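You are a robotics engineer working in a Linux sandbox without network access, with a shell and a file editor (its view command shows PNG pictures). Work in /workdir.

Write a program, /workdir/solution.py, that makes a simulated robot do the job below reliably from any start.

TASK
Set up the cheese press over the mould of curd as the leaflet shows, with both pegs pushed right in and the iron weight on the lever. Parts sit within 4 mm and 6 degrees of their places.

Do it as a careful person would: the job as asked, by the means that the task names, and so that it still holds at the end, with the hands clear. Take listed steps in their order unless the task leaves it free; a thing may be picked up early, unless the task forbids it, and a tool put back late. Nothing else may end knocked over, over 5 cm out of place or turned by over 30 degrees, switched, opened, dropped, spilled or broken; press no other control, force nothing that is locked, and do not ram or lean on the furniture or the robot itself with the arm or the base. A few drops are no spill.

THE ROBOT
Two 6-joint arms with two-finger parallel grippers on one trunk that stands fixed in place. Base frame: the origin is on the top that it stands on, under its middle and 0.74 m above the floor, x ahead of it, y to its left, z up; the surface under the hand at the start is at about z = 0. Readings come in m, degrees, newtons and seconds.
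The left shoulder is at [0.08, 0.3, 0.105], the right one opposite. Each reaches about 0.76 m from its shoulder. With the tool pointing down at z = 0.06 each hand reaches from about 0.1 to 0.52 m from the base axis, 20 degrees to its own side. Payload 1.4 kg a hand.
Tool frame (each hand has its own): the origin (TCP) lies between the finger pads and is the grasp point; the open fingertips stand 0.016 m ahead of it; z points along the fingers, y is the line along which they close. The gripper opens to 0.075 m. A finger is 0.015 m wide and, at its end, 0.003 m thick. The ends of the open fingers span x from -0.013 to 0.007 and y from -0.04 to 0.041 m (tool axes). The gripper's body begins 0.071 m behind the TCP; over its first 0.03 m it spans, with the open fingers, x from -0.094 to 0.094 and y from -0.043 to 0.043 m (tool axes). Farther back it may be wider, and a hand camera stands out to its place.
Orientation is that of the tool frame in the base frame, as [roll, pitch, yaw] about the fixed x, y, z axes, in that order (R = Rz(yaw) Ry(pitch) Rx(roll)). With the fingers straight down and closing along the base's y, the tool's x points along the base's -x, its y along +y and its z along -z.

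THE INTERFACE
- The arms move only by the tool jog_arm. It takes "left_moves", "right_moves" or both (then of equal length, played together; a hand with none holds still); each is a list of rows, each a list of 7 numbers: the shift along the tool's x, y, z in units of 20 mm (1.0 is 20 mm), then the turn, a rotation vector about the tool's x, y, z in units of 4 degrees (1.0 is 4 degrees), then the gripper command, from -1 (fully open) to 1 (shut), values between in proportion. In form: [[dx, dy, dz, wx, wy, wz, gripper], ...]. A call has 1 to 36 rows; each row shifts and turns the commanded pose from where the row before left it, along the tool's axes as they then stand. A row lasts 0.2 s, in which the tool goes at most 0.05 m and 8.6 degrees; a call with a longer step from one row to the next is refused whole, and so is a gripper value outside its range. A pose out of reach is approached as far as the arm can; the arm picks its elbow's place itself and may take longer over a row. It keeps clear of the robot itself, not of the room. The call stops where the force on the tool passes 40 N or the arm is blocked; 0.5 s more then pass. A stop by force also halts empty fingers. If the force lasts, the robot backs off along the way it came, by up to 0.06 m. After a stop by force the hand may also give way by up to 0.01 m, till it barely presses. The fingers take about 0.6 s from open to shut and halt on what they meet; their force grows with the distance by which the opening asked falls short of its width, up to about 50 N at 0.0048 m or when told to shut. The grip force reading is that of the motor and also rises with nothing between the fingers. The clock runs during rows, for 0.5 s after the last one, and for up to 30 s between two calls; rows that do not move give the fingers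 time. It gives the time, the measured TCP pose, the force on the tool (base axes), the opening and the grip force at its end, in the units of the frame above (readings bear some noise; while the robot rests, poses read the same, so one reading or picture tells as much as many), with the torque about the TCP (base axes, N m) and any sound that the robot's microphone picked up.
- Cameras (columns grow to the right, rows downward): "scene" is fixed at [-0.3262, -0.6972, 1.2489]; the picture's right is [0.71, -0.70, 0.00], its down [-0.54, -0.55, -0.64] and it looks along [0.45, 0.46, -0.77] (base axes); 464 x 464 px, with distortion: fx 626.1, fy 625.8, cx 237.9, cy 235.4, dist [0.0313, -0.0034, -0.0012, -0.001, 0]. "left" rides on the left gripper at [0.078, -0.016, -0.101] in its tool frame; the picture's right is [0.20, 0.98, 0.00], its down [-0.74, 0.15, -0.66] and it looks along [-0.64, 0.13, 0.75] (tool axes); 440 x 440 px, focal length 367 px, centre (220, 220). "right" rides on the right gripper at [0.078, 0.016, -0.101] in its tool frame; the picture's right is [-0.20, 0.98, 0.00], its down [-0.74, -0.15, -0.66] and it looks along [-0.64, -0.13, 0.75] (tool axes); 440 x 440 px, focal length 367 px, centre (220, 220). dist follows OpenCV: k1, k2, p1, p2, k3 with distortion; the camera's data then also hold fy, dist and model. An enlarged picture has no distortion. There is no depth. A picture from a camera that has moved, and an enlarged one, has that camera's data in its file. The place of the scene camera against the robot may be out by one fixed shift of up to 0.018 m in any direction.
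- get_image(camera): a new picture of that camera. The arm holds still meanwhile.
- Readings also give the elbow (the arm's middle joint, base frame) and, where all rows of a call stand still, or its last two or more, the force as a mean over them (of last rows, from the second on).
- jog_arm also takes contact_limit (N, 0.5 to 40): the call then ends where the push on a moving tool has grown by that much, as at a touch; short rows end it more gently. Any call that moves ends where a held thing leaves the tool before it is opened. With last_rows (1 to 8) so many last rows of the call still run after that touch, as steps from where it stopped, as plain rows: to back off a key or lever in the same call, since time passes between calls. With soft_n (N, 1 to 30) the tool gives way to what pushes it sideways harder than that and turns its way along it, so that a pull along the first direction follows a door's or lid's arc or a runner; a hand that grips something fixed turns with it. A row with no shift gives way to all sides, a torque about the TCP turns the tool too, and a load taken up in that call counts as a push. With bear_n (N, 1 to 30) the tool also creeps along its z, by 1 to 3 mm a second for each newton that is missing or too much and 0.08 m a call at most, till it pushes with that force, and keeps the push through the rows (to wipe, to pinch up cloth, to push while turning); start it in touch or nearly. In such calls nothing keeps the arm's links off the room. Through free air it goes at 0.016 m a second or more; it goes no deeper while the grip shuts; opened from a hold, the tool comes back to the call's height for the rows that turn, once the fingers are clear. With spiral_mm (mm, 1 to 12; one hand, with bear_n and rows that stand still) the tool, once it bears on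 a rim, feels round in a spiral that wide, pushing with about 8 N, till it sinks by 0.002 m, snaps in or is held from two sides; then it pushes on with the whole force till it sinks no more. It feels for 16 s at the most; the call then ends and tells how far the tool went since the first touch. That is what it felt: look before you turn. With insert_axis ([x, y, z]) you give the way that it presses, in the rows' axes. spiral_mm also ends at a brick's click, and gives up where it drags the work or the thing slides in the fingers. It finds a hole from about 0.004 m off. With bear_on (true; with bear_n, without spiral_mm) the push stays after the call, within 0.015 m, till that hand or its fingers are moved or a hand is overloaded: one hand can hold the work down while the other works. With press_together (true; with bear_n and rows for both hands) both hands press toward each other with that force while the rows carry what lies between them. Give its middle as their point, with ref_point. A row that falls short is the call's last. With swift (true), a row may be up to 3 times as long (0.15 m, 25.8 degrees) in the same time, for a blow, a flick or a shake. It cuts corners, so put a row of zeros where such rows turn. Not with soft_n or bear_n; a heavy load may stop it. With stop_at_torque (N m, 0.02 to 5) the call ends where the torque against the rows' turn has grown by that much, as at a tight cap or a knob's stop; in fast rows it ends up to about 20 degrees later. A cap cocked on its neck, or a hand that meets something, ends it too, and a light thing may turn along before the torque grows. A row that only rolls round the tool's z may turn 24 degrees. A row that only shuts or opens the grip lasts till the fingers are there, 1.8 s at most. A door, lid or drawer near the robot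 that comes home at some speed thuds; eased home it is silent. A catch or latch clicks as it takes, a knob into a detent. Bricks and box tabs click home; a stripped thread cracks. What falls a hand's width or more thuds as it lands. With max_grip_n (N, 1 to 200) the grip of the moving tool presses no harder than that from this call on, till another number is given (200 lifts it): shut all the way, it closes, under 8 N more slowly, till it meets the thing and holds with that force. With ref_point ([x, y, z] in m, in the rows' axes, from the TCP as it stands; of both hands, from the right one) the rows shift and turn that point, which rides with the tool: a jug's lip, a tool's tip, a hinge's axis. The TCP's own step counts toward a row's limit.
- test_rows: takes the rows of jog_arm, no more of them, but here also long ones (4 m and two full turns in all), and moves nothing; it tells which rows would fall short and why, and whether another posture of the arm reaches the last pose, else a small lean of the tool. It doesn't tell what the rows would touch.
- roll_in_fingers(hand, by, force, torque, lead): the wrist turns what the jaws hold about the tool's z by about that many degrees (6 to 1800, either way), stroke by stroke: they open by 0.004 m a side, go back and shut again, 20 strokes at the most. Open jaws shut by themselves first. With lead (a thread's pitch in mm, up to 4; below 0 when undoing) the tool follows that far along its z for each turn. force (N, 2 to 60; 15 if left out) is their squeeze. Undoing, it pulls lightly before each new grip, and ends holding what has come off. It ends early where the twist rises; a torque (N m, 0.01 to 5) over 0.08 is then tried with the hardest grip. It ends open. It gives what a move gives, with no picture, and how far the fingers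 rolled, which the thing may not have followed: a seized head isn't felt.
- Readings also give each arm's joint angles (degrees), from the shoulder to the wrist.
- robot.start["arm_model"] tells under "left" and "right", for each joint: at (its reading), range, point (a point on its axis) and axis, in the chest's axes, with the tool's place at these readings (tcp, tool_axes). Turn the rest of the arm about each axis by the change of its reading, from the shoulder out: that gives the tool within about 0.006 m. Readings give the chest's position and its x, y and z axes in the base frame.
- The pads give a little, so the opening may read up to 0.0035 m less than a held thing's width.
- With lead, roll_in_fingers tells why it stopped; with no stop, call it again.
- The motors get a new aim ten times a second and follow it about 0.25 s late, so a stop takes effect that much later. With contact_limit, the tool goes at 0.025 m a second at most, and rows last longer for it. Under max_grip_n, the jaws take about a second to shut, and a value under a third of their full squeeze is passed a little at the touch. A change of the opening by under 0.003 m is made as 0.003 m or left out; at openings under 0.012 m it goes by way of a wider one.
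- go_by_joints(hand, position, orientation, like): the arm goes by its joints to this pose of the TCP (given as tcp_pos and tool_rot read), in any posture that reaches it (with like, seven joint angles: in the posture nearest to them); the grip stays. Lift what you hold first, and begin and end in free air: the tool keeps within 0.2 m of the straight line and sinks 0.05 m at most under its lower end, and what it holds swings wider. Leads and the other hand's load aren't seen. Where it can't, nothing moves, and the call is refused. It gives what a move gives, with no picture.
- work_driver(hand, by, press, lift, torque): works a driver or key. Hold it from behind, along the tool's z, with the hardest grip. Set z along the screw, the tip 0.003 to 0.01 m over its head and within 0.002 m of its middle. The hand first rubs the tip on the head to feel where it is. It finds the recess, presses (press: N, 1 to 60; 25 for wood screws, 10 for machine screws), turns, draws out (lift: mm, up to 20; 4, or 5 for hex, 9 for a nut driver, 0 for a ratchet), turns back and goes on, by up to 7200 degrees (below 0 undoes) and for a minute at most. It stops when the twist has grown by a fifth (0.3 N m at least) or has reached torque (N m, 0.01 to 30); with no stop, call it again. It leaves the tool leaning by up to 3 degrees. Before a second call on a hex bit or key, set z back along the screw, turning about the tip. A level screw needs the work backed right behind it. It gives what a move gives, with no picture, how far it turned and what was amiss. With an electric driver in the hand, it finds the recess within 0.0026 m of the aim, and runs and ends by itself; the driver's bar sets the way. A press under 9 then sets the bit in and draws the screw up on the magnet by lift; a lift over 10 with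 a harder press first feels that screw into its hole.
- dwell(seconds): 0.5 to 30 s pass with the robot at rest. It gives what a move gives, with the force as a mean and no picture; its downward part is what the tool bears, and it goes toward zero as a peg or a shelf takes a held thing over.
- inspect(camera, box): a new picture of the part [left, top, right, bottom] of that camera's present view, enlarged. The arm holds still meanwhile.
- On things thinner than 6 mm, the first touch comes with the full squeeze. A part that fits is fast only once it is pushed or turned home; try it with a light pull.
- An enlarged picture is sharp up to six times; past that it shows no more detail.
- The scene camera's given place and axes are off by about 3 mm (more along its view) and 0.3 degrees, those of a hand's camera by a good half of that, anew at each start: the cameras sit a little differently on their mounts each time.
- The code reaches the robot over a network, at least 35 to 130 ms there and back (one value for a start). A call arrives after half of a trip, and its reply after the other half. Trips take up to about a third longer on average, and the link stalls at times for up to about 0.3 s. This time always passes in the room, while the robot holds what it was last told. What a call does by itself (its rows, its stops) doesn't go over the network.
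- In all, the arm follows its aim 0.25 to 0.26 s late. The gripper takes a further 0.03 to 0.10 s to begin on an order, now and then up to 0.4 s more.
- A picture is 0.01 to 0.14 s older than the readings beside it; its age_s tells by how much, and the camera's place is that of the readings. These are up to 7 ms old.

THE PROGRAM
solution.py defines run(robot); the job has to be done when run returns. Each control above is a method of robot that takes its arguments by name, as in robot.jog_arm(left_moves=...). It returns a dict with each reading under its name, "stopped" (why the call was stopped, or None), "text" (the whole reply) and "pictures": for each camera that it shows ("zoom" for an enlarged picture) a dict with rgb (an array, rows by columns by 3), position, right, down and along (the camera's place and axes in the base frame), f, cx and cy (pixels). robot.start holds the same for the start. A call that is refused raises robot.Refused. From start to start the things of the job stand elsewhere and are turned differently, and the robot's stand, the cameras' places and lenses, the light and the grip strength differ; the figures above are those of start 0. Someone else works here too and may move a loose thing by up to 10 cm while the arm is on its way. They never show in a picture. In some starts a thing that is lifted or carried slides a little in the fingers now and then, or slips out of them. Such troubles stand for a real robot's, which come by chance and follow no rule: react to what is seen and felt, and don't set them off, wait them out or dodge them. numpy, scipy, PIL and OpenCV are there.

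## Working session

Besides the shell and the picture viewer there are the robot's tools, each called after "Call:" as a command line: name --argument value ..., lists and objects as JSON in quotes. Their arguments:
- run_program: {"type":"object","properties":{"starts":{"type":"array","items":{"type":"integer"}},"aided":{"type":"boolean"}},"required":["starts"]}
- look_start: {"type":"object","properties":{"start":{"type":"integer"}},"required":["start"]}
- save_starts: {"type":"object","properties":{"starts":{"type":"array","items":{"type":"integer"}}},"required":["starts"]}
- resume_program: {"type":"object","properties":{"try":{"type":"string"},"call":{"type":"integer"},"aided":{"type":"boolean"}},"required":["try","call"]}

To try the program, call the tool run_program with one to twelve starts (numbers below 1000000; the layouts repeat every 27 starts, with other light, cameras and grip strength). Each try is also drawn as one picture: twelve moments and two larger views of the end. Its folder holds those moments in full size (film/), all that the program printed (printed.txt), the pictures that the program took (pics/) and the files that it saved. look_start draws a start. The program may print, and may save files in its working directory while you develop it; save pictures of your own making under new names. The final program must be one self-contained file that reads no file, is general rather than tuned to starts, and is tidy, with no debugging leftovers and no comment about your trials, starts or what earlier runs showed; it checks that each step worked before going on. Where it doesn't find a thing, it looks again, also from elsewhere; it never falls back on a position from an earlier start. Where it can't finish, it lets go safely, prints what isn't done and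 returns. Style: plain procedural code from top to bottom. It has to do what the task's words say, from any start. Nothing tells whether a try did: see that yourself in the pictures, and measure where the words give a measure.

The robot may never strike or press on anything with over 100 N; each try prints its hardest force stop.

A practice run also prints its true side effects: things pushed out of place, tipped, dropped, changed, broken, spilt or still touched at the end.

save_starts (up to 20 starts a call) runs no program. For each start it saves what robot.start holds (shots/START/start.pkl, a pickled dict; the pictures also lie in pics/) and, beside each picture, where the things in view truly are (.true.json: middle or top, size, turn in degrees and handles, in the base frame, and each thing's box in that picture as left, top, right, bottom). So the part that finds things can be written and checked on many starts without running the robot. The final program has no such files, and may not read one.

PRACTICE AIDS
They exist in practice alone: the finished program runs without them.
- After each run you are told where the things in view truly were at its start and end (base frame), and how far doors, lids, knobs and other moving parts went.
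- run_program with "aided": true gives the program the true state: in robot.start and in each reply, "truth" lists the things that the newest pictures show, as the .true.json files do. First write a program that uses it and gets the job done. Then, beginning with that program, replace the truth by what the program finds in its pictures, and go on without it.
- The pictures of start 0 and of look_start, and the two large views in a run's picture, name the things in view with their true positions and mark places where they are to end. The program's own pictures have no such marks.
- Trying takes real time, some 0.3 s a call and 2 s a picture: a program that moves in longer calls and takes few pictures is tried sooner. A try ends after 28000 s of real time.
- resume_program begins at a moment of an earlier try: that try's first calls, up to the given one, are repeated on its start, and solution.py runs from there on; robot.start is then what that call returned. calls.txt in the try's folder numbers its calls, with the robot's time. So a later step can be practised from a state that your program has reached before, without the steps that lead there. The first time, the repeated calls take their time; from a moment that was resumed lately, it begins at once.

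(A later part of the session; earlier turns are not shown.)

```bash
cd /workdir; for s in 41 17; do sed -n '/RESULT rail/,$p' runs/023_start$s/log.txt | grep -v "TRUTH\|fit \|weigh" | sed -n '3,22p' | cut -c1-7,14-210 | grep -v "path\|arrived\|ROUTE"; sed -n '/TAKE ram/,$p' runs/023_start$s/log.txt | grep "fit.* ram" | cut -c1-7,14-80 | head -8; done; grep -h "left the tool" runs/0*/log.txt | wc -l; grep -h -B3 "left the tool" runs/01*/log.txt | grep "PUT\|SET\|HAND\|STOP" | cut -c1-60
```

```text
 835.7 TAKE ram right [-0.  -4.2 70.4] [ 0.6 -0.  -0.8] 0
 854.0 at grasp [ 3.8 -0.6  2.9 -0.1  0.4  0.4] [0.  0.4 0.4]
 856.5 at grasp [-0.3  0.4  0.4  0.1 -0.  -0.2] [ 1.  -0.3 -1.9]
 858.5 closed 17.1 52.3
 861.7 lift [ 1.4  0.5  0.8 -0.3  0.2  0.2] [-1.1  0.6  2. ] 17.1
 864.8 lift [-0.2  0.6 -0.1 -0.1  0.   0.2] [-1.5  0.8  2.9] 17.1
 864.8 PUT IN ram right [ 0.6 -0.  -0.8] [ 23.5 -26.3 111.7  55.  106.2  20.6]
 869.3 STOPPED stopped in row 11 (right hand): the held thing left the tool; the commanded pose is now the measured one
 869.3 LOST ram
 875.0 SEEK ram
 875.0 find left ram 0.0 
 875.0 find right ram 0.0 
 875.0 find scene ram 0.72 WRONG 9mm 90d
 849.4    fit 620 right ram q0.64 s1.3 n447 
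 849.4    fit 621 right ram q0.71 s1.0 n1092 
 854.0    fit 626 right ram q0.68 s2.0 n654 
 864.8    fit 635 right ram q0.68 s0.7 n981 
 864.8    fit 636 scene ram q0.79 s0.9 n147 
 875.0    fit BAD 643 scene ram q0.29 s2.3 n82 
 875.0    fit 655 scene ram q0.70 s0.6 n108 
 875.0    fit 656 scene ram q0.70 s0.5 n108 
 809.5 TAKE ram right [-0.  -4.1 68.9] [ 0.9 -0.  -0.5] 0
 829.5 at grasp [ 0.6  0.   0.2 -0.1  0.2  0. ] [ 2.3 -0.3 -1.2]
 831.5 at grasp [-0.4 -0.2 -0.1 -0.1  0.   0. ] [ 2.5 -0.2 -1.3]
 833.6 closed 17.3 55.5
 835.9 lift [ 1.6 -0.6  0.6  0.1  0.3  0.1] [-2.5 -0.2  1.9] 17.0
 839.1 lift [ 1.1  0.2  0.2 -0.1  0.1 -0.1] [-4.3 -0.3  2.8] 17.0
 839.1 PUT IN ram right [ 0.   0.9 -0.5] [ 61.7  -4.8 108.8  13.6  65.8 -13.2]
 847.3 STOPPED stopped in row 32 (right hand): the held thing left the tool; the commanded pose is now the measured one
 847.3 LOST ram
 852.8 SEEK ram
 852.8 find left ram 0.0 
 852.8 find right ram 0.0 
 852.8 find scene ram 0.65 WRONG 11mm 36d
 826.5    fit 639 right ram q0.51 s1.0 n420 
 826.5    fit 640 right ram q0.61 s2.7 n1053 
 829.5    fit 643 right ram q0.71 s1.8 n627 slid 3
 839.1    fit 650 right ram q0.64 s0.9 n828 
 852.8    fit 657 scene ram q0.54 s2.4 n85 
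5
 124.6    92 STOPPED stopped in row 6 (right hand): the held
 377.5   118 PUT IN follower left [ 0.1 -0.3 -0.9] [63.6 29.
 379.9   118 STOPPED stopped in row 7 (left hand): the held 
 629.0   118 PUT IN plain post right [ 0.9 -0.  -0.5] [  1.3
 631.7   118 STOPPED stopped in row 9 (right hand): the held
```

```bash
cd /workdir && ls && wc -l src/*.py && ls runs | tail -20
```

```text
bak
dev
pics
runs
shots
solution.py
src
start0
survey.pkl
tools
v
   227 src/p1_geometry.py
    71 src/p2_shapes.py
   206 src/p3_paths.py
   240 src/p4_fitting.py
   320 src/p5_belief.py
   215 src/p6_motion.py
   333 src/p7_grasps.py
   191 src/p8_plans.py
   380 src/p8b_search.py
   444 src/p9_job.py
   133 src/pz_dev.py
  2760 total
020_start41
020_start7
021_start11
021_start21
021_start31
021_start33
021_start41
021_start7
022_start17
022_start21
022_start3
022_start4
022_start41
022_start7
023_start11
023_start17
023_start33
023_start4
023_start41
023_start7
```

```bash
cd /workdir && cat src/p9_job.py
```

```text
# ---------------------------------------------------------------- handling things

def tool_for(w, name, T):
    """The pose of the tool that has the held thing at T."""
    return T @ inverse(w["frames"][name][1])


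def go(w, hand, T):
    """Takes the tool through free air to a pose, with the other arm out of the way."""
    if not w["held"][OTHER[hand]]:
        park(w, OTHER[hand])
    goal = reading_for(w, hand, T)
    if travel(w, hand, goal):
        return True
    w["shunned"][hand] += (goal,)
    return False


def holds(w, hand):
    """Whether the fingers stand as far apart as the thing between them is wide."""
    width = GRASPS[w["held"][hand]]["width"][w["grasp"][hand]["row"]]
    return max(width - 0.006, 0.0012) < w["width"][hand] < width + 0.004


def open_hand(w, hand):
    """Takes all push off, opens the fingers and draws them back."""
    w["load"][hand] = (0.0, np.zeros(3))
    relax(w, hand)
    w["held"][hand] = None
    work_fingers(w, hand, 5)
    start, back = where(w, hand), BACKS[w["grasp"][hand]["back"]]
    return any(glide(w, hand, start @ shift(*share * back)) for share in (1, 0.7, 0.4))


def sight(w, names, cameras, slides):
    """Looks at the last named thing with each camera; one that none of them sees is astray."""
    seen = any([look(w, camera, names, slides=slides) for camera in cameras])
    if not seen and not holder_of(w, names[-1]):
        w["astray"].add(names[-1])
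    return seen


def check_table(w, camera):
    """Looks round, and notes loose things that have been moved; False if there are any."""
    for name in look_round(w, camera):
        loose = name in NEWTONS and w["frames"][name][0] == "room"
        if loose and look(w, camera, [name], slides=(4, 12)) is False:
            sight(w, [name], [other for other in CAMERAS if other != camera], (4, 12))
    return not w["astray"]


def let_go(w, name, parent):
    """Leaves a held thing where it is, and checks that it stays."""
    hand = holder_of(w, name)
    rehang(w, name, parent, doubt(1, 1))
    if "peg" in name and is_entered(w, name):
        set_frame(w, name, parent, SEATS[name][1] @ shift(z=-off_line(w, name)[0]), doubt((0.4, 0.4, 2), 1))
    open_hand(w, hand)
    return sight(w, [parent, name], (hand, OTHER[hand], "scene"), (4, 12))


def take(w, name, grasp):
    """Grips a thing, where it stands or in the other hand."""
    hand, G, giver = grasp["hand"], grasp["G"], holder_of(w, name)
    w["opening"][hand], w["grasp"][hand] = GRASPS[name]["opening"][grasp["row"]], grasp
    back = BACKS[grasp["back"]]
    note(w, "TAKE", name, hand, G[:3, 3] / MM, (where(w, name) @ G)[:3, 2], grasp["back"])  # DEV
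    if not go(w, hand, where(w, name) @ G @ shift(*back)):
        return False
    if not check_table(w, hand) or not (look(w, hand, [name], slides=(4,)) or sight(w, [name], ["scene"], (4,))):
        return False
    start = where(w, hand)
    for share in (0.45, 0):
        T = where(w, name) @ G @ shift(*share * back)
        if glide(w, hand, T):
            nudge(w, hand, T, 0.002 if share else 0.001)
        gone = share > 0 and look(w, hand, [name], around(G[:3, 3], 0.06)) is False
        note(w, "at grasp", to_twist(inverse(T) @ where(w, hand)) / np.repeat([MM, DEG], 3), push_on(w, hand))  # DEV
        if gone or gap(where(w, hand), T)[0] > (0.008 if share else 0.004):
            note(w, "BLOCKED", gone)  # DEV
            relax(w, hand)
            glide(w, hand, start)
            loosen(w, name, wobble(w, name, 2))
            sight(w, [name], [hand], (4, 12))
            return False
    w["held"][hand] = name
    work_fingers(w, hand, 6)
    note(w, "closed", w["width"][hand] / MM, w["reply"][hand + "_grip_force"])  # DEV
    if not holds(w, hand):
        open_hand(w, hand)
        loosen(w, name, wobble(w, name, 4))
        return False
    off = to_twist(relative(w, hand, name)[0] @ G) * [1, 0, 1, 0, 1, 0]
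    T = from_twist(off) @ inverse(G)
    about = adjoint(inverse(T))
    set_frame(w, name, hand, T, about @ doubt((1.5, 1.5, 1.5), (1.5, 2, 1.5)) @ about.T)
    w["load"][hand] = (NEWTONS[name], apply(T, MIDDLE[name]))
    if giver:
        open_hand(w, giver)
    relax(w, hand)
    return True


def pick_up(w, name, grasp, by):
    """Grips a thing and frees it along a straight line."""
    if not take(w, name, grasp):
        return False
    hand, start = grasp["hand"], where(w, name)
    for share in (min(0.008 / np.linalg.norm(by), 1), 1):
        T = tool_for(w, name, moved(start, share * by))
        glide(w, hand, T, 0.025)
        nudge(w, hand, T, 0.002)
        note(w, "lift", to_twist(inverse(T) @ where(w, hand)) / np.repeat([MM, DEG], 3), push_on(w, hand), w["width"][hand] / MM)  # DEV
    for camera in (hand, "scene"):
        look(w, camera, [name], slides=(3, 10))
    return holds(w, hand)


def adopt(w, name, route):
    """Of the ways in which a held thing looks the same, goes by the one that the route has."""
    hand, T = w["frames"][name]
    turned = min(symmetries(name), key=lambda S: gap(T @ S, inverse(route["G"]))[1])
    rehang(w, name, hand, wobble(w, name, 0.5), turned)
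    w["grasp"][hand]["back"] = route["back"]
    return hand


def set_down(w, name, route):
    """Stands a held thing on the table."""
    hand, station = adopt(w, name, route), route["station"]
    note(w, "SET DOWN", name, hand, station[:3, 3] / MM)  # DEV
    if not any(go(w, hand, tool_for(w, name, moved(station, height * UP))) for height in (0.04, 0.025)):
        return False
    loosen(w, name, wobble(w, name, 0.7))
    look(w, "scene", [name])
    if not check_table(w, hand) or not holds(w, hand):
        return False
    for height in (0.008, -0.002):
        glide(w, hand, tool_for(w, name, moved(station, height * UP)), 0.02)
        nudge(w, hand, tool_for(w, name, moved(station, height * UP)))
    open_hand(w, hand)
    stand_at(w, name, station, 3)
    return sight(w, [name], (hand, "scene"), (4, 12))


def hand_over(w, name, route):
    """Gives a held thing to the other hand."""
    hand = adopt(w, name, route)
    note(w, "HAND OVER", name, hand, route["station"][:3, 3] / MM)  # DEV
    if not go(w, hand, route["station"] @ route["G"]) or not holds(w, hand):
        return False
    nudge(w, hand, route["station"] @ route["G"], 0.003)
    loosen(w, name, wobble(w, name, 0.7))
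    look(w, "scene", [name])
    return take(w, name, route["next"])


# ---------------------------------------------------------------- seating a part

def lead_doubt(w, name, point, meets, slack=0.7):
    """The spread of a point against what it meets (room axes), less some along its way in."""
    T = where(w, name)
    across = T[:3, :3] @ (np.eye(3) - slack * np.outer(way_in(name), way_in(name))) @ adjoint(shift(*-np.array(point)))[:3]
    return across @ relative(w, meets, name)[2] @ across.T


def look_at_leads(w, name, cameras):
    for camera, (point, meets, reach) in itertools.product(cameras, LEADS[name]):
        look(w, camera, [meets, name], around(point, reach))


def hover(w, name, left):
    """The tool pose that has the part this far before its seat."""
    return tool_for(w, name, before_seat(w, name, left))


def stroke_balls(w, name, share=1):
    """The room that the arm with this part needs to seat it and to go a share of its way back."""
    hand = holder_of(w, name)
    back = shift(*share * BACKS[w["grasp"][hand]["back"]])
    way = reading_for(w, hand, np.array([where(w, hand), hover(w, name, 0), hover(w, name, 0) @ back]))
    return body_balls(w, hand, way[~np.isnan(way).any(1)]).reshape(-1, 4)


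def line_up(w, name, left):
    """Brings a held part to this distance before its seat, watched from as many sides as it takes."""
    hand = holder_of(w, name)
    helper = OTHER[hand]
    look_at_leads(w, name, (hand, "scene"))
    for attempt in range(5):
        glide(w, hand, hover(w, name, left + 0.006 * (attempt == 0)), 0.025)
        if attempt:
            nudge(w, hand, hover(w, name, left), 0.0006)
            look_at_leads(w, name, [helper, hand] if w["held"][helper] else [helper])
        doubts = [lead_doubt(w, name, point, meets) for point, meets, _ in LEADS[name]]
        k = np.argmax([np.trace(spread) for spread in doubts])
        sure = np.trace(doubts[k]) < 0.0006 ** 2
        note(w, "line up", name, np.array(off_line(w, name)) / MM, np.sqrt(np.trace(doubts[k])) / MM)  # DEV
        if (attempt == 0 or not sure) and attempt < 4 and not w["held"][helper]:
            point, meets, reach = LEADS[name][k]
            w["opening"][helper] = OPEN
            watch(w, helper, [meets, name], around(point, reach), doubts[k], stroke_balls(w, name))
            look_round(w, helper)
            look_at_leads(w, name, [helper])
        elif off_line(w, name)[1] < 0.001 and abs(off_line(w, name)[0] - left) < 0.002:
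            return True
    return off_line(w, name)[1] < 0.002


def drive(w, name, left):
    """Moves a held part in till that much of the way is left; False if that takes force."""
    hand = holder_of(w, name)
    way = seat_of(w, name)[:3, :3] @ way_in(name)
    step = 0.006
    for _ in range(40):
        now = off_line(w, name)[0]
        note(w, "drive", np.array(off_line(w, name)) / MM, round(push_on(w, hand) @ way, 1), push_on(w, hand), np.round(gap(where(w, name), seat_of(w, name))[1] / DEG, 1))  # DEV
        if now < left + 0.001:
            return True
        if (push_on(w, hand) @ way > SEATS[name][3]
                or not glide(w, hand, hover(w, name, max(now - step, left - 0.001)), 0.025)):
            break
        step = np.clip(1.5 * (now - off_line(w, name)[0]), 0.003, 0.005 if name == "short peg" else 0.015)
    return False


def hold_level(w, hand):
    """The free hand grips the lever and holds its hole before that of the post."""
    if not w["held"][hand]:
        stroke, grasps = stroke_balls(w, "short peg", 0), levelling_grasps(w, hand, 200)
        values = np.array([all_told(grasp["value"], room_between(grasp["balls"], stroke) / 0.025 - 0.2)
                           for grasp in grasps])
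        if not any(values[k] > 0 and take(w, "lever", grasps[k]) for k in np.argsort(-values)[:3]):
            return False
    for _ in range(4):
        for camera in HANDS:
            look(w, camera, ["drilled post", "lever"], around(PIVOT[:3, 3], 0.05))
        goal = seat_of(w, "lever") @ PIVOT @ spin(1, -0.5 * DEG) @ inverse(PIVOT)
        miss = apply(inverse(goal @ PIVOT) @ where(w, "lever"), PIVOT[:3, 3])
        note(w, "LEVEL", miss / MM, to_twist(inverse(goal) @ where(w, "lever"))[3:] / DEG, push_on(w, hand))  # DEV
        if np.hypot(miss[0], miss[2]) < 0.001:
            break
        glide(w, hand, tool_for(w, "lever", goal), 0.015)
        nudge(w, hand, tool_for(w, "lever", goal), 0.0005, 2)
    return np.hypot(miss[0], miss[2]) < 0.0025


def leave_lever(w):
    hand = holder_of(w, "lever")
    if hand:
        let_go(w, "lever", "drilled post")
        park(w, hand)


def enter(w, name):
    """Lines a held part up and starts it into its seat, drawing back where it catches."""
    hand, depth = holder_of(w, name), SEATS[name][2]
    bite = 0.023 if name == "short peg" else min(depth, 0.009)
    for _ in range(3):
        loosen(w, name, wobble(w, name, 0.7))
        if not holds(w, hand) or not line_up(w, name, depth + 0.005):
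            return False
        if name == "short peg" and not (hold_level(w, OTHER[hand]) and line_up(w, name, depth + 0.003)):
            return False
        if drive(w, name, depth - bite):
            look_at_leads(w, name, HANDS if w["held"][OTHER[hand]] else [OTHER[hand]])
            if off_line(w, name)[0] < depth - bite + 0.004:
                return True
        note(w, "CAUGHT", name)  # DEV
        relax(w, hand)
        glide(w, hand, hover(w, name, depth + 0.008), 0.025)
    return False


def examine(w, name):
    """Looks at a part in its seat from more sides, till its place there is sure."""
    anchor = SEATS[name][0]
    for hand in sorted(HANDS, key=lambda hand: gap(where(w, hand), where(w, name))[0]) * 2:
        spread = lead_doubt(w, name, MIDDLE[name], anchor, 0)
        note(w, "EXAMINE", name, np.array(off_line(w, name)) / MM, np.sqrt(np.trace(spread)) / MM)  # DEV
        if np.trace(spread) > 0.0007 ** 2 and not w["held"][hand]:
            w["opening"][hand] = OPEN
            watch(w, hand, [anchor, name], CORNERS[name], spread)
            look_round(w, hand)
            look(w, hand, [anchor, name])


def press_in(w, name, left):
    """Takes an entered part on till that much of its way is left, and lets go."""
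    hand = holder_of(w, name)
    for _ in range(3):
        drive(w, name, left or (-0.003 if "peg" in name else 0.001))
        loosen(w, name, wobble(w, name, 0.5))
        look_at_leads(w, name, [OTHER[hand]])
        look(w, OTHER[hand], [name])
        note(w, "driven", np.array(off_line(w, name)) / MM)  # DEV
        if off_line(w, name)[0] < left + 0.002:
            break
    if name == "short peg":
        leave_lever(w)
    let_go(w, name, SEATS[name][0])
    if not left and not is_home(w, name):
        examine(w, name)
    note(w, "RESULT", name, to_twist(inverse(seat_of(w, name)) @ where(w, name)) / np.repeat([MM, DEG], 3), is_home(w, name))  # DEV


def put_in(w, name, route):
    """Takes a held part to its seat, sets it in and lets go."""
    hand, depth = adopt(w, name, route), SEATS[name][2]
    note(w, "PUT IN", name, hand, hover(w, name, 0)[:3, 2], reading_for(w, hand, hover(w, name, 0)) / DEG)  # DEV
    if any(go(w, hand, hover(w, name, depth + extra)) for extra in (0.025, 0.012)) and check_table(w, "scene"):
        if enter(w, name):
            press_in(w, name, route["left"])
        else:
            w["shunned"][hand] += (w["q"][hand],)
    if name == "short peg":
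        leave_lever(w)
    dev_truth(w)  # DEV


# ---------------------------------------------------------------- the job

def keep_track(w, name):
    """Finds again whatever has left the fingers or been moved; False if the named thing is gone."""
    hand = holder_of(w, name)
    if hand and not holds(w, hand):
        note(w, "LOST", name)  # DEV
        rehang(w, name, "room", doubt(20, 20))
        open_hand(w, hand)
        w["astray"].add(name)
    check_table(w, "scene")
    w["astray"] |= {name} - set(w["frames"])
    gone = [other for other in SEARCH_ORDER if other in w["astray"] and not seek(w, other)]
    w["astray"].clear()
    return name not in gone


def fit_home(w, name):
    """Does one step of the leaflet, and again till the part is seen in its seat."""
    w["step"], w["shunned"] = name, dict.fromkeys(HANDS, ())
    for _ in range(12):
        if not keep_track(w, name):
            return False
        if is_home(w, name):
            return True
        if "peg" in name and not holder_of(w, name) and is_entered(w, name):
            grasp = plan_slide(w, name, where(w, name), seat_of(w, name))
            note(w, "FINISH", name, grasp["value"], grasp["share"])  # DEV
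            if grasp["value"] > 0 and take(w, name, grasp):
                press_in(w, name, (1 - grasp["share"]) * off_line(w, name)[0])
            continue
        route = plan_step(w, name)
        note(w, "ROUTE", name, *([route["value"], route["drawn"], route["left"]] if route else []))  # DEV
        if route is None:
            continue
        if route["drawn"]:
            if pick_up(w, name, route["draw"], route["drawn"] * route["draw"]["share"] * unit(freeing(w, name))):
                let_go(w, name, "peg block")
        elif "pick" in route and not pick_up(w, name, route["pick"], freeing(w, name)):
            continue
        elif route["station"] is not None:
            (hand_over if route["in air"] else set_down)(w, name, route)
        elif "pick" not in route:
            put_in(w, name, route)
    return False


def move_on_table(w, name, routes):
    """Takes a thing to the first of these places that it gets to."""
    for route in routes[:1] + routes[:4]:
        if not keep_track(w, name):
            return False
        if holder_of(w, name) or pick_up(w, name, route["pick"], freeing(w, name)):
            if set_down(w, name, route):
                return True
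    return not holder_of(w, name) or put_away(w, name)


def put_away(w, name):
    """Sets a held thing down at the nearest free place, or lets it go from as low as it can."""
    for height in (0, 0.01, 0.03):
        routes = routes_to_table(w, name, None, 6000, height)
        routes.sort(key=lambda route: hardness(route["value"]) + 10 * gap(route["station"], where(w, name))[0])
        for route in routes[:4]:
            set_down(w, name, route)
            if not holder_of(w, name):
                return True
    return False


def lying_on_base(w):
    boxes = obstacles([("base", where(w, "base"))])
    balls = {name: placed(moved(where(w, name), -0.01 * UP), part_balls(name))
             for name in SEATS if name in w["frames"]}
    return [name for name in balls
            if room_to_things(balls[name][None], boxes)[0] < 0 and balls[name][:, 2].min() > 0.02]


def make_room(w):
    """Clears the base, and moves it if the arms can't work well where it stands."""
    for name in lying_on_base(w):
        routes = routes_to_table(w, name, way_out_of(w, name))
        move_on_table(w, name, [route for route in routes if gap(route["station"], where(w, "base"))[0] > 0.35])
    if not lying_on_base(w) and all(name in w["frames"] for name in SEATS):
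        move_on_table(w, "base", better_sites(w))


def survey(w, name):
    """Measures a thing from two sides with each hand's camera."""
    for hand in HANDS:
        park(w, OTHER[hand])
        for _ in range(2):
            watch(w, hand, [name], CORNERS[name], np.eye(3) * 0.003 ** 2)
            look_round(w, hand)
            confirm(w, hand, name)


def run(robot):
    w = new_world(robot)
    dev_begin(w)  # DEV
    for hand in HANDS:
        rise(w, hand)
    w["floor"] = TALLEST
    for hand in HANDS:
        park(w, hand)
    find_all(w)
    w["floor"] = 0.0
    if dev_found(w):  # DEV
        return  # DEV
    if keep_track(w, "base"):
        survey(w, "base")
        make_room(w)
        dev_truth(w)  # DEV
        for name in SEATS:
            if not fit_home(w, name):
                break
            w["done"].append(name)
    for hand in HANDS:
        if w["held"][hand]:
            put_away(w, w["held"][hand])
        park(w, hand)
    undone = [name for name in SEATS if name not in w["done"]]
    print("Not done: " + ", ".join(undone) if undone else "The press is set up.")
    dev_end(w)  # DEV
```

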